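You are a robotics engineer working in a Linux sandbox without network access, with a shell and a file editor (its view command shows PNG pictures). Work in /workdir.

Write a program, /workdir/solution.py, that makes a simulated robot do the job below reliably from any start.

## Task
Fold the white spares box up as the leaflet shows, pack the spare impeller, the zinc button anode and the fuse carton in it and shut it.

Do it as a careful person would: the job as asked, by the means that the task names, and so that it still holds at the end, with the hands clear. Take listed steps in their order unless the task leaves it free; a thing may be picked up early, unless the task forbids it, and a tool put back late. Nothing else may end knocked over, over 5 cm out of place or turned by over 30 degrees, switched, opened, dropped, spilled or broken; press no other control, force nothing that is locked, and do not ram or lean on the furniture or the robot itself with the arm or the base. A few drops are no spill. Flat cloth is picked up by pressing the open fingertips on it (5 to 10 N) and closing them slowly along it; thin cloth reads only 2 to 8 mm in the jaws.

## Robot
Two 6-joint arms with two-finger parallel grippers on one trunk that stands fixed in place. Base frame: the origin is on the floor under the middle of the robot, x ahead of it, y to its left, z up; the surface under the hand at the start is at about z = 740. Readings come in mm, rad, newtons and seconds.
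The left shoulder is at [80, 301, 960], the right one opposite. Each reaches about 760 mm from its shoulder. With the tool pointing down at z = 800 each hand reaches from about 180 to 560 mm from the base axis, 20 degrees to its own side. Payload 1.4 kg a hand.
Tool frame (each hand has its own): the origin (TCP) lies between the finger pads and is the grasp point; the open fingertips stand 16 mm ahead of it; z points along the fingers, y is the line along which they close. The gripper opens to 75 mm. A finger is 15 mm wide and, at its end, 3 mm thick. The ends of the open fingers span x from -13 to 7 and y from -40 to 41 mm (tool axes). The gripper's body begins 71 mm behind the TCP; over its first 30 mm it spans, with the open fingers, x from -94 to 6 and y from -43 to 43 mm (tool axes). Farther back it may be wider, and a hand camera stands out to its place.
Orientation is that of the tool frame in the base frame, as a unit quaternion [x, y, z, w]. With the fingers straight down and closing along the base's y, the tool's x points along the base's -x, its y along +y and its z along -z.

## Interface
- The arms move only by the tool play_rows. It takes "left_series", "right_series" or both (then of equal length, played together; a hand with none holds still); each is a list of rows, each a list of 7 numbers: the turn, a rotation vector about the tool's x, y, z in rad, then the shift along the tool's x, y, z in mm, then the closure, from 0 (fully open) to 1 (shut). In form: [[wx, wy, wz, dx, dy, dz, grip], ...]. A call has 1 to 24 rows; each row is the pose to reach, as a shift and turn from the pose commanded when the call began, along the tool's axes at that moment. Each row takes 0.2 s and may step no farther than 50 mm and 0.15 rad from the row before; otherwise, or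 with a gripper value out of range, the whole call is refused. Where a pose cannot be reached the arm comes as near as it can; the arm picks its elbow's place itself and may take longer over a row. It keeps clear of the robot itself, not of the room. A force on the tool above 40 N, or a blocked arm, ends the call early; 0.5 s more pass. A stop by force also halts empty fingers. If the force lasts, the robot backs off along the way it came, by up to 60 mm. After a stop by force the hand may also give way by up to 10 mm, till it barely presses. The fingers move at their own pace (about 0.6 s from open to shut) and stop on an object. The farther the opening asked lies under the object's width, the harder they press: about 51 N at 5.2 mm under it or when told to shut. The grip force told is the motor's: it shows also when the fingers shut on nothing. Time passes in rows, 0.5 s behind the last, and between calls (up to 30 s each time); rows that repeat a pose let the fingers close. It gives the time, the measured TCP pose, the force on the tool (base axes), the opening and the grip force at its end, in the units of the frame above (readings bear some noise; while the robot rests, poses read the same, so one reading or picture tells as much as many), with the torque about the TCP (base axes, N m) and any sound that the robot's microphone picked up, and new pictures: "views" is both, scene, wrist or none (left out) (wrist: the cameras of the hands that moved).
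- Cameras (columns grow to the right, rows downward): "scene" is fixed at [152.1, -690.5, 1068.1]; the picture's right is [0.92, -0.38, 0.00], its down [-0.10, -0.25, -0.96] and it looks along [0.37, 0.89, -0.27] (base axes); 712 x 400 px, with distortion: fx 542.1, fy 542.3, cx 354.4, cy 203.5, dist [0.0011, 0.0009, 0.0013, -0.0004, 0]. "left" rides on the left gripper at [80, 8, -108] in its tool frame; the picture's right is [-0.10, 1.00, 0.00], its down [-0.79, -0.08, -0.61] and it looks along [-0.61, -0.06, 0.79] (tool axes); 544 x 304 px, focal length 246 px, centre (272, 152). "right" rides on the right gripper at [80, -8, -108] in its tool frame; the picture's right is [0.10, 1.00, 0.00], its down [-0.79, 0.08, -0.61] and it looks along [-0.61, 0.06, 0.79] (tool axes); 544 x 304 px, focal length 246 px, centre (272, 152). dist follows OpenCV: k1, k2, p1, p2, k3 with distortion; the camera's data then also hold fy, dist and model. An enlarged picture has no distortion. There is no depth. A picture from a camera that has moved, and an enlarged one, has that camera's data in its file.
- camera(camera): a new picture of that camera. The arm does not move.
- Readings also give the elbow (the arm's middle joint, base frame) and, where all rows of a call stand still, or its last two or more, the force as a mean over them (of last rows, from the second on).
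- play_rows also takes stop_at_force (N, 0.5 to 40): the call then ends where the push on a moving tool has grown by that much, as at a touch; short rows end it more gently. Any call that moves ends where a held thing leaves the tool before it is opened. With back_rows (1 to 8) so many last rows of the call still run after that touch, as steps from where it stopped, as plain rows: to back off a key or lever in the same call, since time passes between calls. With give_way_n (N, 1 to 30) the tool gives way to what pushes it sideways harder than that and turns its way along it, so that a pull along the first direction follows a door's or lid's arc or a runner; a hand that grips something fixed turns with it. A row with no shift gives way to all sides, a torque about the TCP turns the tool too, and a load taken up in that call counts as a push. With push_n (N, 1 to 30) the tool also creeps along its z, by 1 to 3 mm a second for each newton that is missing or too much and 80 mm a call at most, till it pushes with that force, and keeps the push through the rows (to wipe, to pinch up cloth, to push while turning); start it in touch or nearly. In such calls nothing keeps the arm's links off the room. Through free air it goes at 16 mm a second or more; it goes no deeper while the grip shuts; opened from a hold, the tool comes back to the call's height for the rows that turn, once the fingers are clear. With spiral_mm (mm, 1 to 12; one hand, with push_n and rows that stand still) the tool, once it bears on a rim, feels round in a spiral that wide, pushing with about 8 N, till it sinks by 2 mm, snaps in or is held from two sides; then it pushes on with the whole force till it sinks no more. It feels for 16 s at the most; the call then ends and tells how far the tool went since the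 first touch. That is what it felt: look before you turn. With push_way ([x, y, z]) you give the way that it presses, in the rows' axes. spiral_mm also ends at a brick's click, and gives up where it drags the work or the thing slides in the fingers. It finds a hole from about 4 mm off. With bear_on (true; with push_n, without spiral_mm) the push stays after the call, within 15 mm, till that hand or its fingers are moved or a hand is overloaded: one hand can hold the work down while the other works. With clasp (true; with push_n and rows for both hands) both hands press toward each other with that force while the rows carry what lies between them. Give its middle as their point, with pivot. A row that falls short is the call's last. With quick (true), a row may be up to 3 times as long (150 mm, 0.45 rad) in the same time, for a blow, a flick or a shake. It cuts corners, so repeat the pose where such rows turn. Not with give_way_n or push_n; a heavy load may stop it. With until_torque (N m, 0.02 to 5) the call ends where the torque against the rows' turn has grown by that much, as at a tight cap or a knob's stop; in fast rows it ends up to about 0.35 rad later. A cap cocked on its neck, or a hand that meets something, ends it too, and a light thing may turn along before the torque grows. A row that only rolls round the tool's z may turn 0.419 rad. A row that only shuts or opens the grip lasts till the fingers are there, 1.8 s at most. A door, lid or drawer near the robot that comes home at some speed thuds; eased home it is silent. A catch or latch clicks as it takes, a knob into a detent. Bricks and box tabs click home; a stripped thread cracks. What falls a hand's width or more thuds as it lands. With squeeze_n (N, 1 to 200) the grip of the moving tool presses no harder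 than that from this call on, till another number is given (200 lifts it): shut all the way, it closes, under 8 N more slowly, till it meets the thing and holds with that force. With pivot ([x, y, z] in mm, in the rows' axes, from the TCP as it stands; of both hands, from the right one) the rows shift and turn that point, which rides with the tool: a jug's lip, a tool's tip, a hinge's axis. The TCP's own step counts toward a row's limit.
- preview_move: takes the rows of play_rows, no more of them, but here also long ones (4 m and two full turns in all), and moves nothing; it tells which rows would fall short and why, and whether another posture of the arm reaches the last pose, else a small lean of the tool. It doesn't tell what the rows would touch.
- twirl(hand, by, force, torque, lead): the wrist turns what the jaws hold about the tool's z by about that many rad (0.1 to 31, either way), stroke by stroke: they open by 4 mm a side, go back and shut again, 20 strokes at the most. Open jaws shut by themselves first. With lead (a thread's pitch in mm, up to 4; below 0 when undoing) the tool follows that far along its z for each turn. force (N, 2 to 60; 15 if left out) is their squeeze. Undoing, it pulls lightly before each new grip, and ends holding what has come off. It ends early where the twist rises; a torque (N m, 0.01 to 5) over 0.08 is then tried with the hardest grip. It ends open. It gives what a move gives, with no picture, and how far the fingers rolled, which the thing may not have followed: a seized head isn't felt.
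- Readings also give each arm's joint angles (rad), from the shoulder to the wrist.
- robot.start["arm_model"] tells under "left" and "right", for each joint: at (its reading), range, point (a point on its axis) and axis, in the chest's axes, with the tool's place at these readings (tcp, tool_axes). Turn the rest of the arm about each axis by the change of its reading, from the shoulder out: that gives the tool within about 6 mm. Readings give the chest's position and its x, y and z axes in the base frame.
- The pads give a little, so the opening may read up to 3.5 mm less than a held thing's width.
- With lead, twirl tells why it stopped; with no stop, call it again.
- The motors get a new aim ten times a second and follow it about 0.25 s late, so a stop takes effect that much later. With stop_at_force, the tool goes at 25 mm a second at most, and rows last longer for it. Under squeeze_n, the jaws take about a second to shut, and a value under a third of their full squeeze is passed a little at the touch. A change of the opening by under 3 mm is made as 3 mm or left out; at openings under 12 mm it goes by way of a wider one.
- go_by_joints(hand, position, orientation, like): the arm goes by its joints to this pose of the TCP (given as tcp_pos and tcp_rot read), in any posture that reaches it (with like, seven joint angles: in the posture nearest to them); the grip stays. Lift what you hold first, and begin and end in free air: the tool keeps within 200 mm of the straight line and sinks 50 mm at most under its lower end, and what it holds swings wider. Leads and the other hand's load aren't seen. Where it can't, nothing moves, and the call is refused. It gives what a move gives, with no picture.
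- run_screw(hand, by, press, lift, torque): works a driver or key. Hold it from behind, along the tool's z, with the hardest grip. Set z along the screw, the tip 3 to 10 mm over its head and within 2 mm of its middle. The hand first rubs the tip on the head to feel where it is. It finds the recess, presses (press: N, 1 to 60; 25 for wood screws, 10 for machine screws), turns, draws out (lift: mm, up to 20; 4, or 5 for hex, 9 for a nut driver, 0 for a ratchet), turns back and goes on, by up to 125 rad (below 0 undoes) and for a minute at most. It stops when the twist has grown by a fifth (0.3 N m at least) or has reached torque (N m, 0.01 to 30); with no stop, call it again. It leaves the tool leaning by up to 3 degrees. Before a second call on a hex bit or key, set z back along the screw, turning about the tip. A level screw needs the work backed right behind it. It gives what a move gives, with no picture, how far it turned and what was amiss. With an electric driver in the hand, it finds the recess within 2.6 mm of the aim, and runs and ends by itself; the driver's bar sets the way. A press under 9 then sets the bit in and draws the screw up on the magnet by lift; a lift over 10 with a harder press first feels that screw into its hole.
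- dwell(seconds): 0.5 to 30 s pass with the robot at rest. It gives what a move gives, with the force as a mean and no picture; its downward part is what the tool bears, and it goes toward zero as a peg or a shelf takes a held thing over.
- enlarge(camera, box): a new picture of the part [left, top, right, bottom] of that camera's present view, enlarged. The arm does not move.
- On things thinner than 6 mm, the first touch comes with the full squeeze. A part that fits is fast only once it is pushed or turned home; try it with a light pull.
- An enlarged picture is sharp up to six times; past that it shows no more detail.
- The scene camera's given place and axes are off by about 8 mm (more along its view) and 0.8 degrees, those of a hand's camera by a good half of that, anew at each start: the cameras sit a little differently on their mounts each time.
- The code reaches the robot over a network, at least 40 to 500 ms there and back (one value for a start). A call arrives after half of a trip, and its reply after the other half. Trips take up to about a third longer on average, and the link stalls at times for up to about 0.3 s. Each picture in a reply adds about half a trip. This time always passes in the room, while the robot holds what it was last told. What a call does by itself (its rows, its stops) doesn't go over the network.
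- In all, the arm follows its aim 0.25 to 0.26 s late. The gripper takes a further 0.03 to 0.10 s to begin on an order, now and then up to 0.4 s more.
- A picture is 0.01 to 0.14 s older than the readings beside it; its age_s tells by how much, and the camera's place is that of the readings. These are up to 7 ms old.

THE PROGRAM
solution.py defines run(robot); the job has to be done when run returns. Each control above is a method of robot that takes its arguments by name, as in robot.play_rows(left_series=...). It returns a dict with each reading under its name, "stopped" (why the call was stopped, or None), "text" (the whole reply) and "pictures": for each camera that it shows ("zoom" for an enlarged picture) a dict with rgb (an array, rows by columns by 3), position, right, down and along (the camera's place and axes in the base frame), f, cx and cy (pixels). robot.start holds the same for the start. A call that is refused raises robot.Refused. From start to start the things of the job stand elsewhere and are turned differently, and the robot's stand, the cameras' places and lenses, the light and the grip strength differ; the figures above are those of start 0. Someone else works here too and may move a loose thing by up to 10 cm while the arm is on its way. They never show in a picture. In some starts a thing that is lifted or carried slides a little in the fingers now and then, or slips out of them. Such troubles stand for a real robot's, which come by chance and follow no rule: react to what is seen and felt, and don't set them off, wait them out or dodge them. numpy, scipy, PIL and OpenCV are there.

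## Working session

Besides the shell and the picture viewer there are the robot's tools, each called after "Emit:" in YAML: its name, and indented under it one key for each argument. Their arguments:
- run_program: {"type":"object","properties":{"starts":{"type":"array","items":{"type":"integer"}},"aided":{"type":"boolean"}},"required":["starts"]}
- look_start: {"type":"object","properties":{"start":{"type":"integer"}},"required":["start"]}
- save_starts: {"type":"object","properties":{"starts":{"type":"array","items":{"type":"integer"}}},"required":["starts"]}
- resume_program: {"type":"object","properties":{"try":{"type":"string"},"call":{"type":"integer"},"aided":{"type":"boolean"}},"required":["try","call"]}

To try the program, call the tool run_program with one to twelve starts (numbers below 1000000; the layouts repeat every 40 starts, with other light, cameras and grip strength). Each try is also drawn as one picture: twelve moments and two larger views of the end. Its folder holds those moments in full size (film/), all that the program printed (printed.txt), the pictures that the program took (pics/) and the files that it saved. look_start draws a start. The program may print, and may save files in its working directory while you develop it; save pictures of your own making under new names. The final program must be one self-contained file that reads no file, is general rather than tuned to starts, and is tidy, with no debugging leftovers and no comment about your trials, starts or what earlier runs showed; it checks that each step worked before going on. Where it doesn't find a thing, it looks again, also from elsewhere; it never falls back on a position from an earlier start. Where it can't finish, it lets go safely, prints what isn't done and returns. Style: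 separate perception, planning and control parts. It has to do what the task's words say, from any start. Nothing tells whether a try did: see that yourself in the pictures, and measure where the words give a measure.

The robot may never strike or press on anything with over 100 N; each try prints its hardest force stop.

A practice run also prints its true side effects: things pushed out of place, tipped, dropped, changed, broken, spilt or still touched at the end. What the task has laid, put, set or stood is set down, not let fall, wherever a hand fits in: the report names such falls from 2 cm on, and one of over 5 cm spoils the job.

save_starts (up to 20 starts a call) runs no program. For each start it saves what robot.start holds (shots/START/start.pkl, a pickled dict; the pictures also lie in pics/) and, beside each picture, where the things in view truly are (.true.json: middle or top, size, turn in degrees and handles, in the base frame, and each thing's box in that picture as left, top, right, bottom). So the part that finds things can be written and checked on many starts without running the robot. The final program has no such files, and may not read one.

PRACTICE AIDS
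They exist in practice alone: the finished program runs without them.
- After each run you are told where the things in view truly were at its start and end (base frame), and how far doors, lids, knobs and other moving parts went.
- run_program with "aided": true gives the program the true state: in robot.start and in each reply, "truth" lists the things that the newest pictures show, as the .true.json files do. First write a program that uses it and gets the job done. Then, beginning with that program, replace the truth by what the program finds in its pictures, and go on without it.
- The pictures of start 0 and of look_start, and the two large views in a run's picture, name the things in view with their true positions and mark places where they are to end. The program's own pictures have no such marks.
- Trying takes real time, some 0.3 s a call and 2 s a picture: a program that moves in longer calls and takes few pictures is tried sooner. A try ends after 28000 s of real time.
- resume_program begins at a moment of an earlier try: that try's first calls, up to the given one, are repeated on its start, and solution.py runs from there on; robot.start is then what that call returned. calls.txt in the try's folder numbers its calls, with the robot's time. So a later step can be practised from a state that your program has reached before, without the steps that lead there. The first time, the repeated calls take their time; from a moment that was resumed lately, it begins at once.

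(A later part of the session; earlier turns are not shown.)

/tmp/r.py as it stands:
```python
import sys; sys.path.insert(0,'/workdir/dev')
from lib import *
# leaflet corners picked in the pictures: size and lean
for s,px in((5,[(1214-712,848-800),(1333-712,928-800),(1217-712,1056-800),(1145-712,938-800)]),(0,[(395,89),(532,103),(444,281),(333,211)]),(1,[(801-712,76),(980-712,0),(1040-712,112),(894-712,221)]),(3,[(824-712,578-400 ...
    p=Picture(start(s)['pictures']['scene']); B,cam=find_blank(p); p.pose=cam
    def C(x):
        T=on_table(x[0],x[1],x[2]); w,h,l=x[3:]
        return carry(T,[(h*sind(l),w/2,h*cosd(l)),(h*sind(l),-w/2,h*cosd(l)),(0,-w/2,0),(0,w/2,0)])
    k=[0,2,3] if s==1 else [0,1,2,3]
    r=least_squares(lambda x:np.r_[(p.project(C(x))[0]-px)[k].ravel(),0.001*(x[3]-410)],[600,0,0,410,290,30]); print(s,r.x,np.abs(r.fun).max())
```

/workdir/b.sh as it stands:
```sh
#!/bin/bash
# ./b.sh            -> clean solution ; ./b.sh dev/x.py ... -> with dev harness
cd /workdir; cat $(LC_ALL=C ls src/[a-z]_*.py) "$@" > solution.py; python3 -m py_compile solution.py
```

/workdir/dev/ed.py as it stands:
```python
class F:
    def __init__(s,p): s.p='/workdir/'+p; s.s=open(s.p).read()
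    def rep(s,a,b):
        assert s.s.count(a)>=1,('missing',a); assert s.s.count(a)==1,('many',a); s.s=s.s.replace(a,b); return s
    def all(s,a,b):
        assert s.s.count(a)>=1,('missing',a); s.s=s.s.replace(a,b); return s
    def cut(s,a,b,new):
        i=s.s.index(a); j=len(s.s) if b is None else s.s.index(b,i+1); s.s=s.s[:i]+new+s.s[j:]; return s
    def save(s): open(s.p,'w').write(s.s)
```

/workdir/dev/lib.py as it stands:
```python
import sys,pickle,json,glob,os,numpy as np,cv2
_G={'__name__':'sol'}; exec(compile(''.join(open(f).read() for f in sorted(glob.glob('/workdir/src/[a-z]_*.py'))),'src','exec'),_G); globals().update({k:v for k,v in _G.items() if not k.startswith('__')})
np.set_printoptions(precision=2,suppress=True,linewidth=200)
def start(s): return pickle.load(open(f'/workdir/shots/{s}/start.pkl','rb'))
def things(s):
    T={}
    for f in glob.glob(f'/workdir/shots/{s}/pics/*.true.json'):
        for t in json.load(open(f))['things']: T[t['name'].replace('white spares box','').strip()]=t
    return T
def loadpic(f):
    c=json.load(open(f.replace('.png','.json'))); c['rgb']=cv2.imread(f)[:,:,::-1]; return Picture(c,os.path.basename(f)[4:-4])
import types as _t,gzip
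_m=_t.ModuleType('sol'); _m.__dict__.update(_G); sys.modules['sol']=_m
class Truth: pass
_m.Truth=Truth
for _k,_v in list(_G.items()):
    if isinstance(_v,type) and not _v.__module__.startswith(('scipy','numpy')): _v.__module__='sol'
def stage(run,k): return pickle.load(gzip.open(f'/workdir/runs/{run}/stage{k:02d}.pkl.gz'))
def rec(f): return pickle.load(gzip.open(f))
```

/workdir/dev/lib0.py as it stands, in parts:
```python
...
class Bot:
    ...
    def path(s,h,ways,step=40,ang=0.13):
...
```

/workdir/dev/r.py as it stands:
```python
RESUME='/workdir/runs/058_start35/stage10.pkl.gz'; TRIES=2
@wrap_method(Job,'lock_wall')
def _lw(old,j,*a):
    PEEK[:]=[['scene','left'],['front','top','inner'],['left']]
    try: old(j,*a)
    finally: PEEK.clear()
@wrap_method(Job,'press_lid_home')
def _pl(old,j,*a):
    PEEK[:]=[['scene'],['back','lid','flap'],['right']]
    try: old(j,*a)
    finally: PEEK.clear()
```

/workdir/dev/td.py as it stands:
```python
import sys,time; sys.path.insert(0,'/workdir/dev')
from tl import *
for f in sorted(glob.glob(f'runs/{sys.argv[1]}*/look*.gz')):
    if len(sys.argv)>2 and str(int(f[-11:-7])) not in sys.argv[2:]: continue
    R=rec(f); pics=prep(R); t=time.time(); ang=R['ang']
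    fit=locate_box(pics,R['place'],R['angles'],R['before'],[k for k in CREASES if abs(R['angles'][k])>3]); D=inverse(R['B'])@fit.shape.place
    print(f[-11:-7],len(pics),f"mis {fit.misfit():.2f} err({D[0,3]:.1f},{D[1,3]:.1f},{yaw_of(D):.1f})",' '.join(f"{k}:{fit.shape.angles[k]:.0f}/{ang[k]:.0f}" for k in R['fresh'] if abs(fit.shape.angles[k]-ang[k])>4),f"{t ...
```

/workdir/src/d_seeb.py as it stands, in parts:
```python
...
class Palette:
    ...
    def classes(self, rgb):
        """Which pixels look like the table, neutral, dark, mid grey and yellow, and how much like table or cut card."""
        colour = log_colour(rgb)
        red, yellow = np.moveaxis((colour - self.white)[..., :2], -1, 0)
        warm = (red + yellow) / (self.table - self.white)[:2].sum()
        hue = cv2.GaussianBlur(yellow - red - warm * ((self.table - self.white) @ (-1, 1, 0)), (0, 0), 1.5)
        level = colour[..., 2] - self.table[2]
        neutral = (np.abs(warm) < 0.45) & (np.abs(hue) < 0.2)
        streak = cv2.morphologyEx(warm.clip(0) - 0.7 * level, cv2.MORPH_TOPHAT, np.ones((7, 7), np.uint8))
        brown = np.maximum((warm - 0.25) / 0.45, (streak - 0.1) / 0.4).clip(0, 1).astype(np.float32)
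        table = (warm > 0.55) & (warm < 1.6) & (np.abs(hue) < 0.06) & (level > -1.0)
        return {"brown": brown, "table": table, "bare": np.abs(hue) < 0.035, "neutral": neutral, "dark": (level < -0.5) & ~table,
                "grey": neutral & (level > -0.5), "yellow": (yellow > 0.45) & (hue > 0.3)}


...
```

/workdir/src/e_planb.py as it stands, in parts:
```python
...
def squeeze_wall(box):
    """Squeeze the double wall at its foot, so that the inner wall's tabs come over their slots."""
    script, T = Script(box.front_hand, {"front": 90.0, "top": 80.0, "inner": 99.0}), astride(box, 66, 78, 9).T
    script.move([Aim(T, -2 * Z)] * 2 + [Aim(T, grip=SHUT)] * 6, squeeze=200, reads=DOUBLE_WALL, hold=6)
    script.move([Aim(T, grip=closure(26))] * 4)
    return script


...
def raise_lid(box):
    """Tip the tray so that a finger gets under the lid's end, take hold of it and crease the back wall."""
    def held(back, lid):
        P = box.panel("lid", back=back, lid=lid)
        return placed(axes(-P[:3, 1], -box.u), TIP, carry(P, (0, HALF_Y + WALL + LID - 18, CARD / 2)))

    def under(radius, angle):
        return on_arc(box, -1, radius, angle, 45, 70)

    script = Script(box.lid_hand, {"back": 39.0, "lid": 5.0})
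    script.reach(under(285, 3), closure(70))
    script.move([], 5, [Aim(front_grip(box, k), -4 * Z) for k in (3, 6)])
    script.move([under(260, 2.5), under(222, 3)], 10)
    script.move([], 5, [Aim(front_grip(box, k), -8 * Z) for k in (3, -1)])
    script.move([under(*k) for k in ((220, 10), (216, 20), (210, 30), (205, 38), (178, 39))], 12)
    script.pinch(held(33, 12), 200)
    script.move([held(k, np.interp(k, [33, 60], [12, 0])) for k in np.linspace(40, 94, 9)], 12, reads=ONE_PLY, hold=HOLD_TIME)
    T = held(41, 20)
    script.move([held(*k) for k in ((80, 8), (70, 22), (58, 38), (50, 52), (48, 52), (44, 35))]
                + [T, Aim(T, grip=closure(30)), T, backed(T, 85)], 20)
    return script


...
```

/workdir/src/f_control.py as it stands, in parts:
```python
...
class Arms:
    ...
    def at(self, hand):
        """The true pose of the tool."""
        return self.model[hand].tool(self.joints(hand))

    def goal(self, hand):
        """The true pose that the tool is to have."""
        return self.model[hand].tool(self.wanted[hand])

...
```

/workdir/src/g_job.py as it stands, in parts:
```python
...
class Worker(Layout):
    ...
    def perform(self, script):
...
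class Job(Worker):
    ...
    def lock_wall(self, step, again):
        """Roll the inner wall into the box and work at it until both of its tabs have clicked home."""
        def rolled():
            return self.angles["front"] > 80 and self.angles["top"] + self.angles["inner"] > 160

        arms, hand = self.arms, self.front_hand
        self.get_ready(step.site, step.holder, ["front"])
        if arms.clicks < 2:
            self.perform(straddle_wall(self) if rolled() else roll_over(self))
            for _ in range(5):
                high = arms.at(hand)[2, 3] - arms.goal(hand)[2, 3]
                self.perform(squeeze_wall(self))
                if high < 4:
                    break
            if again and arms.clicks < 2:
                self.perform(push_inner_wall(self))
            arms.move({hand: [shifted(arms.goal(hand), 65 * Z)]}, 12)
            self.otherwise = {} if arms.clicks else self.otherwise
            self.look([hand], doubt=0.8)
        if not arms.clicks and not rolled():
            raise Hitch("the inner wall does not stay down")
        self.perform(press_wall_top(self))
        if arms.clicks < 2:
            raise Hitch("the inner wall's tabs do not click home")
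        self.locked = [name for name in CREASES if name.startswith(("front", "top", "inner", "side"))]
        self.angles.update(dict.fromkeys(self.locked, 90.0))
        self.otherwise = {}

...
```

View /workdir/tmp.png

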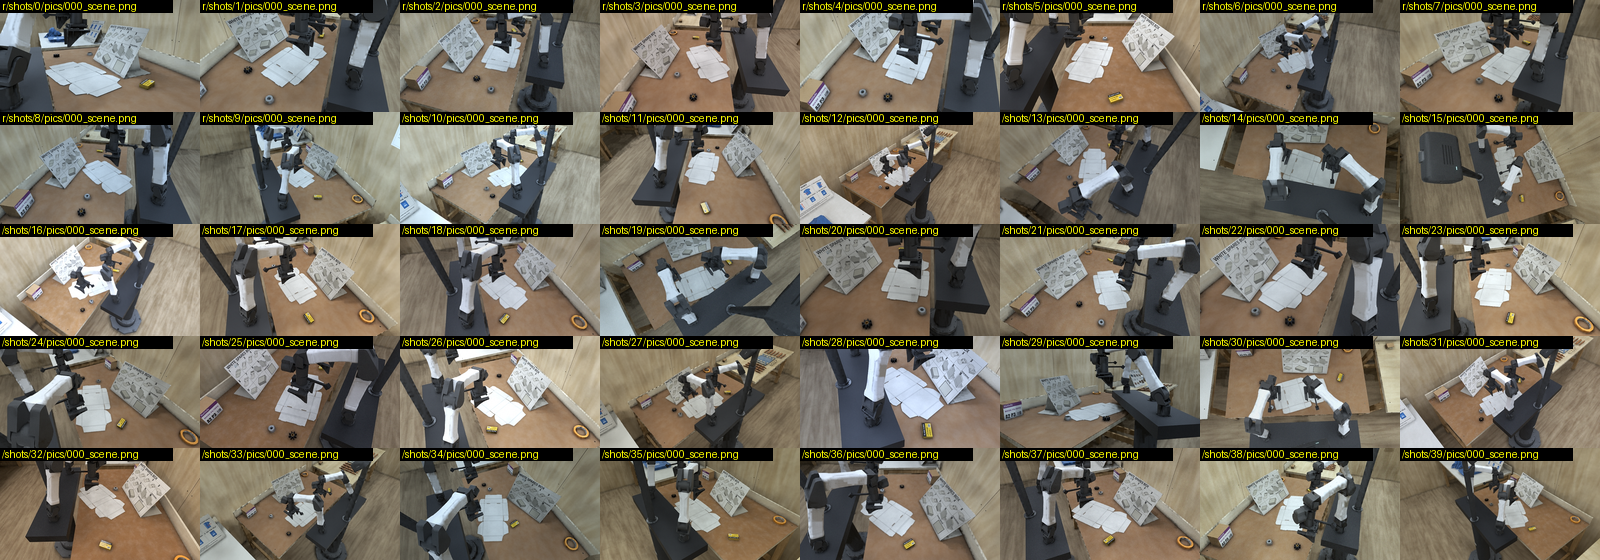

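```bash
cd /workdir; cat > /tmp/e6.py <<'EOF'
import sys; sys.path.insert(0,'dev')
from ed import F
F('src/d_seeb.py').rep('''        brown = np.maximum((warm - 0.25) / 0.45, (streak''','''        olive = 5 * (hue - 0.03).clip(0)  # shaded card takes on the tint of the walls
        brown = np.maximum((warm - olive - 0.25) / 0.45, (streak''').save()
F('src/g_job.py').rep("if again and arms.clicks < 2:","if arms.clicks < 2:").rep('''            for _ in range(5):
                high = arms.at(hand)[2, 3] - arms.goal(hand)[2, 3]
                self.perform(squeeze_wall(self))
                if high < 4:
                    break
''','''            for _ in range(5):
                self.perform(squeeze_wall(self))
                if arms.at(hand)[2, 3] < arms.goal(hand)[2, 3] + 3:
                    break
''').save()
EOF
python3 /tmp/e6.py; python3 dev/td.py 062; python3 dev/td.py 058 0 85 173 189 202 294 306 347 452
```

```text
0348 2 mis 0.77 err(0.4,-0.2,-0.3) top:79/70 inner:98/109 2.8s
0379 4 mis 0.62 err(1.4,-1.1,-0.3) top:89/70 inner:91/108 4.7s
0391 1 mis 1.10 err(2.0,0.4,-0.4) top:90/70 inner:89/107 2.9s
0418 2 mis 0.84 err(1.1,-0.9,-0.1) top:75/80 inner:92/99 2.6s
0442 1 mis 0.89 err(1.4,-0.9,-0.2)  1.1s
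0457 1 mis 0.76 err(1.0,0.5,-0.1)  1.3s
0461 1 mis 0.99 err(1.3,-0.2,-0.1)  1.1s
0473 1 mis 0.81 err(0.8,-1.4,0.2)  1.3s
0477 1 mis 0.85 err(1.1,0.5,-0.0)  1.2s
0497 4 mis 1.41 err(1.0,-0.1,0.3) flap:0/-6 11.1s
0506 2 mis 0.96 err(0.7,1.4,-0.3) flap:0/-6 2.5s
0517 1 mis 0.95 err(3.3,0.5,-0.1) flap:0/-6 1.3s
0528 1 mis 0.91 err(0.7,1.8,-0.1)  1.5s
0533 1 mis 1.16 err(2.5,-1.1,0.8)  3.0s
0555 1 mis 0.74 err(-1.5,-1.8,-0.1)  1.3s
0574 1 mis 0.77 err(-0.9,-0.1,-0.1)  1.2s
0598 1 mis 0.70 err(-0.4,-1.1,-0.0)  1.1s
0603 2 mis 0.79 err(0.8,0.9,0.1)  2.3s
0632 1 mis 0.89 err(0.0,-0.0,-0.2) front ear-:94/90 1.5s
0085 1 mis 0.70 err(-0.1,-0.9,0.1)  0.7s
0173 1 mis 0.59 err(3.6,0.4,-0.4)  0.7s
0189 1 mis 0.70 err(3.7,-0.9,-0.1)  0.9s
0202 2 mis 1.08 err(4.0,-0.0,0.2) side-:73/82 3.5s
0294 1 mis 0.71 err(3.3,1.4,-0.3)  0.9s
0306 1 mis 0.77 err(2.2,0.3,-0.0)  1.2s
0347 4 mis 0.52 err(1.1,-0.6,-0.1) inner:95/100 top:87/79 5.3s
0452 2 mis 1.15 err(1.0,-1.2,0.0) inner:97/91 flap:0/-5 front ear+:85/90 5.8s
```

```bash
cd /workdir; sed -i 's/{"back": 39.0, "lid": 5.0})/{"back": 39.0, "lid": 5.0, "flap": -4.0})/' src/e_planb.py; cat dev/mock2.py
```

```text
"""kinematic dry run with true perception: python3 dev/mock2.py LAYOUT..."""
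import sys,pickle,os,json,time,numpy as np
os.makedirs('/tmp/mock',exist_ok=True); os.chdir('/tmp/mock'); sys.path.insert(0,'/workdir/dev')
from lib import *
from lib import _G
L=pickle.load(open('/workdir/layouts.pkl','rb'))
REAL=pickle.load(open('/workdir/real.pkl','rb')) if os.path.exists('/workdir/real.pkl') else {}
class Refused(Exception): pass
class M:
    Refused=Refused
    def __init__(m,st): m.start=st; m.r=dict(st); m.aim={h:forward(h,joints_read(h,st)) for h in HANDS}; m.calls=0; m.w=None
    def put(m,h,T):
        q,room=solve_arm(h,T); sg=SIDE[h]; m.aim[h]=T
        m.r[h+'_joint angles']=[-sg*q[0],q[1],0,q[2],q[3],np.pi/2+sg*q[4],-sg*q[5]]; return room,q
    def play_rows(m,**k):
        m.r=dict(m.r,stopped=None,text=''); m.calls+=1
        for h in HANDS:
            rows=k.get(h+'_series')
            if rows:
                A=m.aim[h]; prev=A; assert len(rows)<=24
                for r in rows:
                    T=A@pose(spin(r[:3]),r[3:6]); d,a=gap(prev,T); prev=T
                    assert d<50 and a<8.59
                    m.put(h,T)
                m.r[h+'_grip_width']=75*(1-rows[-1][6])
        return m.r
    def dwell(m,seconds): return m.r
FULL=os.environ.get('FULL'); NOTE={}; CUR=['']
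def note(k,v):
    k=CUR[0]+':'+k
    if v<NOTE.get(k,1e9): NOTE[k]=round(v)
_play=Arms.play
def play(a,series,**o):
    j=J[0]
    for h,rows in series.items():
        g=opposite(h)
        for i,(q,push,grip) in enumerate(rows):
            if i%3 and i<len(rows)-1: continue
            oth=a.model[g].tool(series[g][min(i,len(series[g])-1)][0]) if g in series else a.goal(g)
            c=j.clearances(h,a.model[h].tool(q),75*(1-grip),{},(oth,a.width(g))); c.pop('table'); c.pop('spares',0)
            c['joint']=np.degrees(min((q-JOINT_LOW).min(),(JOINT_HIGH-q).min()))
            for k,v in c.items():
                if v<(-8 if k=='arm' else -2): note(k,v)
    _play(a,series,**o)
Arms.play=play; Arms.settle=lambda *a,**k:None
J=[None]
class MJ(Job):
    def survey(j):
        d=L[j.s]; j.arms.play({h:[(PARK[h],NO_PUSH,OPEN)] for h in HANDS}); j.set_place(d['B'])
        if j.s in REAL: j.leaflet,j.table,j.spares=REAL[j.s][0],Table(*REAL[j.s][1]),dict(REAL[j.s][2])
        else:
            j.leaflet=d['L']; j.table=Table(*d['o']); T=things(j.s)
            for k,n in {'spare impeller':'impeller','zinc button anode':'anode','fuse carton':'carton'}.items(): j.spares[n]=on_table(*T[k]['centre'][:2],T[k].get('yaw',0))
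        j.bench=Bench(j.place); j.bench.votes['all']+=5; j.bench.votes['table']+=5
        j.sites=plan_sites(j,j.models)
    def calibrate(j,*a): pass
    def look(j,hands,subject=(),doubt=1):
        h=hands[0]; j.otherwise={}
        if opposite(h) not in j.busy: j.park(opposite(h))
        q=j.box_view(j.models[h],j.arms.hands(),subject,[]) if FULL else j.plain_view(j.models[h],j.place[:3,3],320,j.arms.hands()[opposite(h)])
        if q is None: note('noview',0)
        else: j.travel(h,q)
        j.seen=True
    def photograph(j,c): return None
    def see_spares(j,p): return list(j.spares)
    def check_grip(j,*a): pass
    def travel(j,h,q,grip=None):
        Job.travel(j,h,q,grip)
        if j.tight<-3: note('route',j.tight)
    def perform(j,s):
        s.strokes=[k._replace(reads=None) for k in s.strokes]; Job.perform(j,s); j.arms.clicks+=1
    def set_aside(j,name,taken):
        a=j.spares[name]; Job.set_aside(j,name,taken); j.moves.append(f"{name[0]}{a[:2,3].round().astype(int)}>{j.spares[name][:2,3].round().astype(int)}".replace(' ',','))
for s in map(int,sys.argv[1:]):
    r=M(start(s)); j=MJ(Arms(r)); j.s=s; j.moves=[]; J[0]=j; NOTE.clear(); t=time.time(); res='ok'
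    try:
        for k,(what,act) in enumerate(j.stages()): CUR[0]=str(k); j.persist(act)
    except Trouble as e: res=f'TROUBLE {what}: {e}'
    except KeyError as e: res='nodata'
    print(s,res,f"{time.time()-t:.0f}s c{r.calls}",' '.join(f"{n[0]}{x.place[0,3]:.0f},{x.place[1,3]:.0f}={x.score:.0f}" for n,x in j.sites.items() if n=='tray' or x.score<8),*j.moves,NOTE,flush=True)
```

```bash
cd /workdir; echo "TRIES=3" > dev/r.py; ./b.sh dev/h.py dev/r.py; (OMP_NUM_THREADS=1 OPENBLAS_NUM_THREADS=1 nice -n 15 python3 dev/mock2.py $(seq 0 39) > /tmp/mock_all.txt 2>&1 &)
```

```text
(no output)
```

Emit:
run_program:
  starts: [0,3,14,21]
  aided: true

```text
start 0: the program ran to its end; ended at 1366 s after 492 calls; force stops 1, the hardest at 40 N; side effects: none; picture: runs/063_start0/film.png
truly, at the start (base frame, mm): white spares box middle [339.0, 159.0, 741.0], turned -164.0 degrees; spare impeller middle [280.0, 553.0, 751.0], turned 15.0 degrees; white spares box inside top [339.0, 157.0, 743.0], turned -164.0 degrees; zinc button anode middle [557.0, 515.0, 750.0], turned -74.0 degrees; fuse carton middle [620.0, -159.0, 750.0], turned 25.0 degrees; white spares box right back ear middle [249.0, 26.0, 741.0], turned to 0.0 degrees (shut 90.0, open 0.0); white spares box right lid wing middle [287.0, -69.0, 741.0], turned to 0.0 degrees (shut 90.0, open 0.0); white spares box back wall middle [367.0, 60.0, 741.0], turned to -0.0 degrees (shut 90.0, open 0.0); white spares box right side middle [220.0, 125.0, 741.0], turned to 0.0 degrees (shut 90.0, open 0.0); white spares box lid middle [394.0, -35.0, 741.0], turned to 0.0 degrees (shut 90.0, open 0.0); white spares box inner wall middle [294.0, 315.0, 741.0], turned to -0.0 degrees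 (shut 90.0, open 0.0); white spares box wall top middle [302.0, 287.0, 741.0], turned to -0.0 degrees (shut 90.0, open 0.0); white spares box front wall middle [310.0, 258.0, 741.0], turned to -0.0 degrees (shut 90.0, open 0.0); white spares box lid flap middle [420.0, -124.0, 741.0], turned to 0.0 degrees (shut 90.0, open 0.0); white spares box right front ear middle [192.0, 223.0, 741.0], turned to -0.0 degrees (shut 90.0, open 0.0); white spares box left front ear middle [429.0, 291.0, 741.0], turned to -0.0 degrees (shut 90.0, open 0.0)
truly, at the end (base frame, mm): white spares box middle [384.0, 167.0, 741.0], turned -167.0 degrees; white spares box wall top middle [368.0, 239.0, 795.0], turned to 88.1 degrees (shut 90.0, open 0.0); white spares box front wall middle [367.0, 242.0, 768.0], turned to 89.5 degrees (shut 90.0, open 0.0); white spares box inner wall middle [369.0, 235.0, 769.0], turned to 91.1 degrees (shut 90.0, open 0.0); white spares box lid flap middle [370.0, 231.0, 767.0], turned to 85.2 degrees (shut 90.0, open 0.0)
truly, parts that move: white spares box right back ear turns from 90 (shut) to 0 (open) degrees: 0 at the start, -26.2 to 146.5 on the way, 89.6 at the end; white spares box right lid wing turns from 90 (shut) to 0 (open) degrees: 0 at the start, 0 to 149.4 on the way, 88.8 at the end; white spares box back wall turns from 90 (shut) to 0 (open) degrees: -0 at the start, -0.7 to 90.5 on the way, 87.8 at the end; white spares box right side turns from 90 (shut) to 0 (open) degrees: 0 at the start, 0 to 145.6 on the way, 89.7 at the end; white spares box lid turns from 90 (shut) to 0 (open) degrees: 0 at the start, -0.5 to 94.6 on the way, 94.6 at the end; white spares box inner wall turns from 90 (shut) to 0 (open) degrees: -0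 at the start, -0 to 107.6 on the way, 91.1 at the end; white spares box wall top turns from 90 (shut) to 0 (open) degrees: -0 at the start, -0 to 98.2 on the way, 88.1 at the end; white spares box front wall turns from 90 (shut) to 0 (open) degrees: -0 at the start, -0.1 to 90.5 on the way, 89.5 at the end
ALL DONE 491

start 3: the program ran to its end; ended at 1306 s after 494 calls; force stops 1, the hardest at 40 N; side effects: none; picture: runs/063_start3/film.png
truly, at the start (base frame, mm): white spares box middle [453.0, 16.0, 741.0], turned 28.0 degrees; spare impeller middle [489.0, 472.0, 751.0], turned -115.0 degrees; white spares box inside top [452.0, 18.0, 743.0], turned 28.0 degrees; zinc button anode middle [648.0, 288.0, 750.0], turned 3.0 degrees; fuse carton middle [576.0, -324.0, 750.0], turned -6.0 degrees; white spares box left front ear middle [392.0, -132.0, 741.0], turned to -0.0 degrees (shut 90.0, open 0.0); white spares box left side middle [344.0, -41.0, 741.0], turned to 0.0 degrees (shut 90.0, open 0.0); white spares box lid middle [359.0, 194.0, 741.0], turned to 0.0 degrees (shut 90.0, open 0.0); white spares box lid flap middle [316.0, 277.0, 741.0], turned to 0.0 degrees (shut 90.0, open 0.0); white spares box left lid wing middle [258.0, 145.0, 741.0], turned to 0.0 degrees (shut 90.0, open 0.0); white spares box back wall middle [405.0, 108.0, 741.0], turned to -0.0 degrees (shut 90.0, open 0.0); white spares box right lid wing middle [457.0, 250.0, 741.0], turned to 0.0 degrees (shut 90.0, open 0.0); white spares box left back ear middle [296.0, 50.0, 741.0], turned to 0.0 degrees (shut 90.0, open 0.0); white spares box front wall middle [501.0, -75.0, 741.0], turned to -0.0 degrees (shut 90.0, open 0.0); white spares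 box wall top middle [515.0, -102.0, 741.0], turned to -0.0 degrees (shut 90.0, open 0.0); white spares box right back ear middle [514.0, 164.0, 741.0], turned to 0.0 degrees (shut 90.0, open 0.0)
truly, at the end (base frame, mm): spare impeller middle [489.0, 472.0, 751.0], turned -115.0 degrees; zinc button anode middle [648.0, 288.0, 750.0], turned 3.0 degrees; fuse carton middle [576.0, -324.0, 750.0], turned -6.0 degrees; white spares box wall top middle [408.0, -206.0, 795.0], turned to 88.6 degrees (shut 90.0, open 0.0); white spares box inner wall middle [409.0, -202.0, 769.0], turned to 90.6 degrees (shut 90.0, open 0.0)
truly, parts that move: white spares box left front ear turns from 90 (shut) to 0 (open) degrees: -0 at the start, -30 to 146.5 on the way, 89.6 at the end; white spares box left side turns from 90 (shut) to 0 (open) degrees: 0 at the start, 0 to 146.9 on the way, 89.2 at the end; white spares box lid turns from 90 (shut) to 0 (open) degrees: 0 at the start, -0.7 to 15.3 on the way, 7.8 at the end; white spares box lid flap turns from 90 (shut) to 0 (open) degrees: 0 at the start, -16.6 to 122.2 on the way, 72.6 at the end; white spares box left lid wing turns from 90 (shut) to 0 (open) degrees: 0 at the start, 0 to 149.5 on the way, 89.2 at the end; white spares box back wall turns from 90 (shut) to 0 (open) degrees: -0 at the start, -0.6 to 40.6 on the way, 27.9 at the end; white spares box right lid wing turns from 90 (shut) to 0 (open) degrees: 0 at the start, 0 to 150 on the way, 89.6 at the end; white spares box left back ear turns from 90 (shut) to 0 (open) degrees: 0 at the start, -27.9 to 146 on the way, 87 at the end
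A try failed, as the impeller does not show clearly
A try failed, as the impeller does not show clearly
A try failed, as the impeller does not show clearly
FAILED pack the impeller 494 Trouble('all tries have failed')

start 14: the program ran to its end; ended at 700 s after 263 calls; force stops 0; side effects: spares box is still touched; picture: runs/063_start14/film.png
truly, at the start (base frame, mm): white spares box middle [296.0, 214.0, 741.0], turned 172.0 degrees; spare impeller middle [250.0, 466.0, 751.0], turned -64.0 degrees; white spares box inside top [296.0, 213.0, 743.0], turned 172.0 degrees; zinc button anode middle [430.0, 540.0, 750.0], turned 163.0 degrees; fuse carton middle [349.0, -258.0, 750.0], turned -70.0 degrees; white spares box lid middle [267.0, 15.0, 741.0], turned to 0.0 degrees (shut 90.0, open 0.0); white spares box inner wall middle [320.0, 375.0, 741.0], turned to -0.0 degrees (shut 90.0, open 0.0); white spares box wall top middle [316.0, 346.0, 741.0], turned to -0.0 degrees (shut 90.0, open 0.0); white spares box front wall middle [311.0, 317.0, 741.0], turned to -0.0 degrees (shut 90.0, open 0.0); white spares box back wall middle [281.0, 112.0, 741.0], turned to -0.0 degrees (shut 90.0, open 0.0); white spares box lid flap middle [253.0, -77.0, 741.0], turned to 0.0 degrees (shut 90.0, open 0.0); white spares box right front ear middle [190.0, 334.0, 741.0], turned to -0.0 degrees (shut 90.0, open 0.0); white spares box left lid wing middle [378.0, -4.0, 741.0], turned to 0.0 degrees (shut 90.0, open 0.0); white spares box right lid wing middle [156.0, 28.0, 741.0], turned to 0.0 degrees (shut 90.0, open 0.0); white spares box left back ear middle [403.0, 95.0, 741.0], turned to 0.0 degrees (shut 90.0, open 0.0); white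 spares box right back ear middle [160.0, 131.0, 741.0], turned to 0.0 degrees (shut 90.0, open 0.0)
truly, at the end (base frame, mm): white spares box middle [359.0, 52.0, 741.0], turned 178.0 degrees; spare impeller middle [250.0, 466.0, 751.0], turned -64.0 degrees; white spares box inside top [358.0, 50.0, 743.0], turned 178.0 degrees; zinc button anode middle [430.0, 540.0, 750.0], turned 163.0 degrees; fuse carton middle [503.0, -364.0, 750.0], turned -8.0 degrees; white spares box back wall middle [354.0, -51.0, 742.0], turned to 0.2 degrees (shut 90.0, open 0.0); white spares box front wall middle [363.0, 155.0, 741.0], turned to -0.0 degrees (shut 90.0, open 0.0); white spares box wall top middle [364.0, 185.0, 742.0], turned to 0.9 degrees (shut 90.0, open 0.0); white spares box right front ear middle [262.0, 159.0, 768.0], turned to -0.6 degrees (shut 90.0, open 0.0); white spares box right back ear middle [253.0, -46.0, 767.0], turned to -1.0 degrees (shut 90.0, open 0.0); white spares box inner wall middle [365.0, 215.0, 742.0], turned to 1.0 degrees (shut 90.0, open 0.0); white spares box right side middle [258.0, 56.0, 768.0], turned to 80.6 degrees (shut 90.0, open 0.0); white spares box left back ear middle [461.0, -55.0, 766.0], turned to -0.9 degrees (shut 90.0, open 0.0); white spares box left front ear middle [455.0, 146.0, 772.0], turned to 33.2 degrees (shut 90.0, open 0.0); white spares box left side middle [465.0, 48.0, 766.0], turned to 67.3 degrees (shut 90.0, open 0.0); white spares box lid middle [350.0, -149.0, 742.0], turned to -0.2 degrees (shut 90.0, open 0.0)
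truly, parts that move: white spares box lid turns from 90 (shut) to 0 (open) degrees: 0 at the start, -0.2 to 0.1 on the way, -0.2 at the end; white spares box inner wall turns from 90 (shut) to 0 (open) degrees: -0 at the start, -0 to 1.4 on the way, 1 at the end; white spares box wall top turns from 90 (shut) to 0 (open) degrees: -0 at the start, -0 to 6.9 on the way, 0.9 at the end; white spares box front wall turns from 90 (shut) to 0 (open) degrees: -0 at the start, -9.8 to 0.2 on the way, -0 at the end; white spares box back wall turns from 90 (shut) to 0 (open) degrees: -0 at the start, -0.1 to 2.6 on the way, 0.2 at the end; white spares box lid flap turns from 90 (shut) to 0 (open) degrees: 0 at the start, 0 to 0.1 on the way, 0.1 at the end; white spares box right front ear turns from 90 (shut) to 0 (open) degrees: -0 at the start, -11.8 to 62.5 on the way, -0.6 at the end; white spares box left lid wing turns from 90 (shut) to 0 (open) degrees: 0 at the start, 0 to 0.2 on the way, 0.1 at the end
A try failed, as the left jaws read 9.3 mm where they should hold card
A try failed, as the card does not stay folded
A try failed, as the card does not stay folded
A try failed, as the card does not stay folded
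FAILED raise the sides 263 Trouble('all tries have failed')

start 21: the program ran to its end; ended at 1290 s after 439 calls; force stops 2, the hardest at 40 N; side effects: none; picture: runs/063_start21/film.png
truly, at the start (base frame, mm): white spares box middle [504.0, 66.0, 741.0], turned 32.0 degrees; spare impeller middle [639.0, 418.0, 751.0], turned -24.0 degrees; white spares box inside top [503.0, 68.0, 743.0], turned 32.0 degrees; zinc button anode middle [415.0, 491.0, 750.0], turned -110.0 degrees; fuse carton middle [616.0, -345.0, 750.0], turned 159.0 degrees; white spares box lid flap middle [347.0, 315.0, 741.0], turned to 0.0 degrees (shut 90.0, open 0.0); white spares box left lid wing middle [300.0, 179.0, 741.0], turned to 0.0 degrees (shut 90.0, open 0.0); white spares box lid middle [396.0, 236.0, 741.0], turned to -0.0 degrees (shut 90.0, open 0.0); white spares box left side middle [400.0, 0.0, 741.0], turned to 0.0 degrees (shut 90.0, open 0.0); white spares box left back ear middle [345.0, 87.0, 741.0], turned to 0.0 degrees (shut 90.0, open 0.0); white spares box back wall middle [449.0, 154.0, 741.0], turned to -0.0 degrees (shut 90.0, open 0.0); white spares box right lid wing middle [490.0, 299.0, 741.0], turned to 0.0 degrees (shut 90.0, open 0.0); white spares box left front ear middle [455.0, -86.0, 741.0], turned to -0.0 degrees (shut 90.0, open 0.0); white spares box right back ear middle [553.0, 219.0, 741.0], turned to 0.0 degrees (shut 90.0, open 0.0); white spares box front wall middle [559.0, -21.0, 741.0], turned to -0.0 degrees (shut 90.0, open 0.0); white spares box wall top middle [575.0, -46.0, 741.0], turned to -0.0 degrees (shut 90.0, open 0.0)
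truly, at the end (base frame, mm): white spares box middle [410.0, -14.0, 741.0], turned -4.0 degrees; spare impeller middle [639.0, 418.0, 751.0], turned -24.0 degrees; zinc button anode middle [408.0, 577.0, 750.0], turned -100.0 degrees; fuse carton middle [616.0, -345.0, 750.0], turned 159.0 degrees; white spares box lid middle [421.0, 146.0, 813.0], turned to 55.7 degrees (shut 90.0, open 0.0); white spares box left back ear middle [348.0, 65.0, 768.0], turned to 87.1 degrees (shut 90.0, open 0.0); white spares box lid flap middle [424.0, 181.0, 899.0], turned to 17.1 degrees (shut 90.0, open 0.0); white spares box left side middle [313.0, -7.0, 768.0], turned to 89.7 degrees (shut 90.0, open 0.0); white spares box left lid wing middle [309.0, 156.0, 816.0], turned to 0.0 degrees (shut 90.0, open 0.0); white spares box right back ear middle [482.0, 56.0, 768.0], turned to 86.5 degrees (shut 90.0, open 0.0); white spares box wall top middle [404.0, -87.0, 794.0], turned to 92.5 degrees (shut 90.0, open 0.0); white spares box back wall middle [417.0, 89.0, 745.0], turned to 8.0 degrees (shut 90.0, open 0.0); white spares box inner wall middle [405.0, -84.0, 768.0], turned to 86.7 degrees (shut 90.0, open 0.0); white spares box right side middle [506.0, -21.0, 768.0], turned to 89.7 degrees (shut 90.0, open 0.0); white spares box right lid wing middle [533.0, 139.0, 816.0], turned to 1.4 degrees (shut 90.0, open 0.0)
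truly, parts that move: white spares box lid flap turns from 90 (shut) to 0 (open) degrees: 0 at the start, 0 to 18 on the way, 17.1 at the end; white spares box left lid wing turns from 90 (shut) to 0 (open) degrees: 0 at the start, 0 to 0.1 on the way, 0 at the end; white spares box lid turns from 90 (shut) to 0 (open) degrees: -0 at the start, -0.4 to 100.2 on the way, 55.7 at the end; white spares box left side turns from 90 (shut) to 0 (open) degrees: 0 at the start, -2.4 to 147.7 on the way, 89.7 at the end; white spares box left back ear turns from 90 (shut) to 0 (open) degrees: 0 at the start, -31.9 to 146.6 on the way, 87.1 at the end; white spares box back wall turns from 90 (shut) to 0 (open) degrees: -0 at the start, -1 to 42.4 on the way, 8 at the end; white spares box right lid wing turns from 90 (shut) to 0 (open) degrees: 0 at the start, 0 to 2.2 on the way, 1.4 at the end; white spares box left front ear turns from 90 (shut) to 0 (open) degrees: -0 at the start, -33.2 to 146 on the way, 89.6 at the end
A try failed, as the inner wall does not stay down
A try failed, as the box is not to be made out
A try failed, as the box is not to be made out
A try failed, as the box is not to be made out
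FAILED raise the back wall and the lid 439 Trouble('all tries have failed')
```

```bash
cd /workdir; cat /tmp/mock_all.txt | cut -c1-220; for s in 0; do cat runs/063_start$s/log.txt | cut -c1-190 | grep -v 'saved\|script\|hold reads'; done
```

```text
0 ok 14s c217 t386,40=-2 {'3:arm': -24, '3:joint': -4, '4:arm': -36, '5:arm': -30, '6:arm': -14, '7:arm': -20, '8:arm': -11, '9:arm': -25, '10:arm': -9, '11:arm': -36, '12:arm': -17}
1 ok 16s c228 t400,40=24 c[,308,-288]>[,530,-340] {'3:arm': -18, '4:arm': -36, '5:arm': -30, '6:arm': -11, '7:arm': -20, '8:arm': -11, '9:arm': -25, '11:arm': -36, '12:arm': -17}
2 ok 17s c227 t400,40=24 c[,383,-322]>[,510,-380] {'3:arm': -18, '4:arm': -36, '5:arm': -30, '6:arm': -11, '7:arm': -20, '8:arm': -11, '9:arm': -25, '11:arm': -36, '12:arm': -17}
3 ok 15s c214 t400,-20=24 {'3:arm': -15, '4:arm': -30, '5:arm': -36, '6:arm': -11, '7:arm': -25, '8:arm': -11, '9:arm': -20, '11:arm': -36, '12:arm': -17}
4 ok 15s c225 t400,40=24 c[,347,-310]>[,630,-200] {'3:arm': -18, '4:arm': -36, '5:arm': -30, '6:arm': -11, '7:arm': -20, '8:arm': -11, '9:arm': -25, '11:arm': -36, '12:arm': -17}
5 ok 22s c219 t400,40=24 {'3:arm': -18, '4:arm': -36, '5:arm': -30, '6:arm': -11, '7:arm': -20, '8:arm': -11, '9:arm': -25, '11:arm': -36, '12:arm': -17}
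6 ok 28s c248 t386,20=24 a[521,269]>[490,360] c[,259,-348]>[,270,-520] {'3:arm': -16, '4:arm': -36, '5:arm': -30, '6:arm': -11, '7:arm': -20, '8:arm': -11, '9:arm': -25, '11:arm': -36, '12:arm': -17}
7 ok 19s c232 t366,58=8 w382,198=5 a[420,381]>[470,440] c[,283,-278]>[,510,-340] {'3:arm': -16, '4:arm': -36, '5:arm': -34, '6:arm': -37, '7:arm': -20, '8:arm': -11, '9:arm': -25, '10:arm': -31, '11:arm': -36, '12:arm': 
8 ok 20s c237 t400,-20=24 a[499,273]>[550,280] {'3:arm': -15, '4:arm': -30, '5:arm': -36, '6:arm': -11, '7:arm': -25, '8:arm': -11, '9:arm': -20, '11:arm': -36, '12:arm': -17}
9 ok 16s c223 t386,-0=24 c[,440,-245]>[,450,-360] {'3:arm': -18, '4:arm': -30, '5:arm': -36, '6:arm': -11, '7:arm': -25, '8:arm': -11, '9:arm': -20, '11:arm': -36, '12:arm': -17}
10 ok 15s c231 t386,0=24 a[419,272]>[450,360] c[,377,-424]>[,410,-520] {'3:arm': -18, '4:arm': -36, '5:arm': -30, '6:arm': -11, '7:arm': -20, '8:arm': -11, '9:arm': -25, '11:arm': -36, '12:arm': -17}
11 ok 16s c224 t378,12=21 c[,384,-401]>[,510,-380] {'3:arm': -20, '4:arm': -36, '5:arm': -30, '6:arm': -11, '7:arm': -20, '8:arm': -11, '9:arm': -25, '11:arm': -36, '12:arm': -17}
12 ok 16s c211 t386,58=23 i[368,318]>[330,440] {'3:arm': -15, '4:arm': -36, '5:arm': -30, '6:arm': -14, '7:arm': -20, '8:arm': -11, '9:arm': -25, '10:arm': -8, '11:arm': -36, '12:arm': -17}
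13 ok 19s c242 t418,20=19 c[,466,-264]>[,530,-440] {'3:arm': -18, '4:arm': -36, '5:arm': -30, '6:arm': -11, '7:arm': -20, '8:arm': -11, '9:arm': -25, '11:arm': -36, '12:arm': -17}
Traceback (most recent call last):
  File "/workdir/dev/mock2.py", line 77, in <module>
    for k,(what,act) in enumerate(j.stages()): CUR[0]=str(k); j.persist(act)
                                                              ~~~~~~~~~^^^^^
  File "src", line 2346, in persist
  File "src", line 2517, in <lambda>
  File "/workdir/dev/mock2.py", line 55, in survey
    j.sites=plan_sites(j,j.models)
            ~~~~~~~~~~^^^^^^^^^^^^
  File "src", line 1712, in plan_sites
  File "src", line 1679, in choose
  File "src", line 1675, in consider
  File "src", line 1658, in rate
  File "src", line 439, in leaflet_distance
  File "src", line 73, in inverse
TypeError: 'NoneType' object is not subscriptable
STAGE 0 look over the table call 0 clock 0 10:38:47
  calibrate left 2-15 (348,158,-164.5) true (339,159,-164.0) misfit 0.76 tips True
  calibrate right 23-40 (343,159,-164.3) true (339,159,-164.0) misfit 0.63 tips True
  spares 50 r carton(623,-164,22.5) err[ 0.7 -2.9]
  spares 52 l impeller(285,553,0.0) err[-1.6 -0.5]
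  spares 54 l anode(564,516,0.0) err[0.2 2.2]
  leaflet (550,160,4.0) table 0.0 [ 182.8 -501.1] [822.8 803.9] tray (380,50,-176.4)=-0 | lid (344,20,-174.0)=24 | wing+ (424,180,-174.0)=19 | wing- (400,160,174.0)=24 | flap (400,160,-168.0
STAGE 1 lay the flat box within reach call 54 clock 119 10:40:05
  look 57 l1 (343,159,-164.7) mis 0.69 d0.8  [1s] err(-0.6,0.3,-0.4) 
  look 76 l1 (384,47,-176.3) mis 0.72 d0.8  [1s] err(-0.8,0.5,-0.3) 
  calibrate left 76-91 (384,47,-176.0) true (380,48,-175.6) misfit 0.76 tips True
  calibrate right 91-107 (384,47,-175.9) true (380,48,-175.6) misfit 0.77 tips True
STAGE 2 raise the sides call 107 clock 240 10:41:09
  look 115 l1 (385,47,-176.0) mis 0.93 d0.9 s-=0 [3s] err(-0.7,0.0,-0.1) s-:0/0
  look 131 l1 (386,48,-175.8) mis 1.14 d0.9 s-=84 [4s] err(-1.8,-0.6,0.2) s-:84/82 fE-:0/4
STAGE 3 raise the sides call 131 clock 317 10:42:07
  look 147 l1 (389,51,-177.9) mis 1.03 d0.9 s+=81 [3s] err(-0.0,-0.9,0.5) s+:81/81 fE-:0/4
STAGE 4 raise the sides call 147 clock 376 10:42:50
  look 155 l1 (387,50,-177.8) mis 0.91 d0.8 s-=80 [2s] err(2.0,0.3,0.5) s-:80/82 fE-:0/4
  look 165 l1 (387,50,-178.0) mis 0.81 d0.8 s-=83 [2s] err(2.3,-0.4,0.4) s-:83/86 bE-:-5/-9
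STAGE 5 raise the sides call 165 clock 430 10:43:21
  look 175 l1 (390,51,-178.4) mis 0.81 d0.8 s+=86 [2s] err(-1.6,-0.9,0.0) s+:86/87
STAGE 6 fold the front ears in call 175 clock 466 10:43:42
  look 184 l1 (390,51,-178.5) mis 0.64 d0.9 fE-=-3 [2s] err(-1.3,-0.5,-0.1) fE-:-3/-3
  look 195 l1 (387,49,-178.2) mis 0.83 d0.8 fE-=88 [2s] err(2.0,0.5,0.1) fE-:88/87
STAGE 7 fold the front ears in call 195 clock 523 10:44:17
  look 205 l1 (387,50,-178.4) mis 0.66 d0.8 fE+=88 [1s] err(0.7,-0.1,-0.2) fE+:88/87
STAGE 8 fold the back ears in call 205 clock 560 10:44:42
  look 214 r1 (389,52,-178.4) mis 1.25 d0.8 bE-=-8 [2s] err(-0.7,-1.8,-0.1) bE-:-8/-9
  look 224 r1 (386,53,-178.0) mis 0.87 d0.9 bE-=86 [1s] err(1.8,-2.3,0.2) bE-:86/87
STAGE 9 fold the back ears in call 224 clock 620 10:45:20
  look 236 r1 (386,52,-178.0) mis 0.93 d0.8 bE+=87 [2s] err(1.8,-2.3,0.3) fE+:91/87 bE+:87/88
STAGE 10 raise the front wall call 236 clock 663 10:45:49
  look 245 l1 (387,50,-178.4) mis 0.92 d0.9 f=0 [2s] err(0.6,-0.1,-0.0) f:0/0 fE+:92/87
  look 256 l1 (385,50,-178.2) mis 0.91 d0.8 f=40 [2s] err(2.7,-0.1,0.2) f:40/37
STAGE 11 lock the inner wall call 256 clock 709 10:46:17
   TEXT 270 stopped in row 12 (right hand): the force on the tool passed its limit at 40 N 
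   TEXT 273 heard: click, click
  look 277 l1 (386,71,-178.1) mis 0.87 d0.8  [3s] err(-1.0,-0.5,0.4) 
STAGE 12 raise the back wall and the lid call 285 clock 790 10:47:05
  look 298 r1 (341,23,-175.1) mis 1.05 d0.8  [2s] err(1.5,-1.3,-0.3) 
  look 313 r1 (341,19,-175.5) mis 1.32 d0.8 b=40 [4s] err(1.9,0.2,-0.5) b:40/39
STAGE 13 fold the wings call 313 clock 868 10:48:06
  look 319 r1 (423,181,-174.0) mis 0.99 d0.8  [2s] err(2.3,-1.2,0.4) 
  look 331 r1 (423,181,-173.8) mis 0.95 d0.9 w+=90 [2s] err(2.4,-1.9,0.3) w+:90/89
STAGE 14 fold the wings call 331 clock 937 10:49:01
  look 336 r1 (400,160,173.9) mis 0.86 d0.8  [2s] err(2.0,-0.6,0.2) 
  look 351 r3 (401,160,173.4) mis 1.26 d0.5 w-=88 [17s] err(1.3,-1.5,-0.0) w-:88/90
STAGE 15 fold the flap call 351 clock 1015 10:50:20
  look 357 r1 (401,159,-168.1) mis 0.86 d0.9  [3s] err(1.7,-0.7,0.1) 
  look 368 r1 (400,158,-168.2) mis 0.98 d0.9 flap=76 [2s] err(2.5,-0.1,-0.0) flap:76/74
STAGE 16 pack the impeller call 368 clock 1080 10:51:11
  spares 371 l impeller(284,554,0.0) err[-2.8  0.9]
  spares 378 l impeller(285,557,0.0) err[-1.8  3.9]
  grasp impeller 382 ('left', '(283,555,-131.2)', 0, '->', '(357,180,101.8)', 47.6)
  look 390 l1 (402,159,-167.5) mis 1.04 d0.9  [2s] err(0.7,-0.8,0.3) 
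STAGE 17 pack the anode call 390 clock 1128 10:51:34
  spares 392 l anode(559,516,0.0) err[-4.6  2.2]
  spares 397 l anode(562,516,0.0) err[-2.1  2.2]
  grasp anode 401 ('left', '(556,514,-156.7)', 20, '->', '(432,199,102.5)', 46.8)
  look 408 l1 (403,159,-168.0) mis 0.77 d0.7  [2s] err(0.0,-0.6,-0.2) 
STAGE 18 pack the carton call 408 clock 1160 10:51:51
  spares 410 r carton(623,-164,21.8) err[-0.4 -3. ]
  spares 417 r
  spares 419 r
  spares 421 r
  spares 423 r carton(602,-220,15.0) err[-0.1 -3.6]
  spares 425 r carton(604,-222,16.5) err[ 1.4 -5.1]
  spares 430 r
  spares 432 r carton(604,-221,18.0) err[ 1.4 -4.6]
  spares 435 r carton(604,-217,18.0) err[ 1.9 -0.6]
  grasp carton 439 ('right', '(599,-219,-162.0)', 20, '->', '(404,128,-168.0)', 44.8)
  look 447 r1 (402,162,-167.6) mis 0.83 d0.8  [2s] err(0.5,-3.6,0.2) 
STAGE 19 shut the box call 447 clock 1224 10:52:20
  look 459 r1 (388,161,-167.9) mis 1.05 d0.8  [2s] err(1.9,-0.5,-0.1) 
  look 465 r2 (389,159,-167.8) mis 0.87 d0.6 b=30 lid=2 flap=76 [5s] err(1.4,0.9,-0.0) b:30/29 lid:2/1 flap:76/74
  look 491 l1 (389,169,-167.3) mis 1.08 d0.9 lid=96 [5s] err(-0.7,-1.9,0.4) lid:96/95
  PRINT ALL DONE 491
ALL DONE f=90 top=90 in=90 b=86 lid=96 flap=88 s+=90 fE+=90 bE+=88 w+=89 s-=90 fE-=90 bE-=88 w-=89 TRUE f=90 top=88 in=91 b=88 lid=95 flap=85 s+=90 fE+=90 bE+=90 w+=89 s-=89 fE-=90 bE-=87 w-
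```

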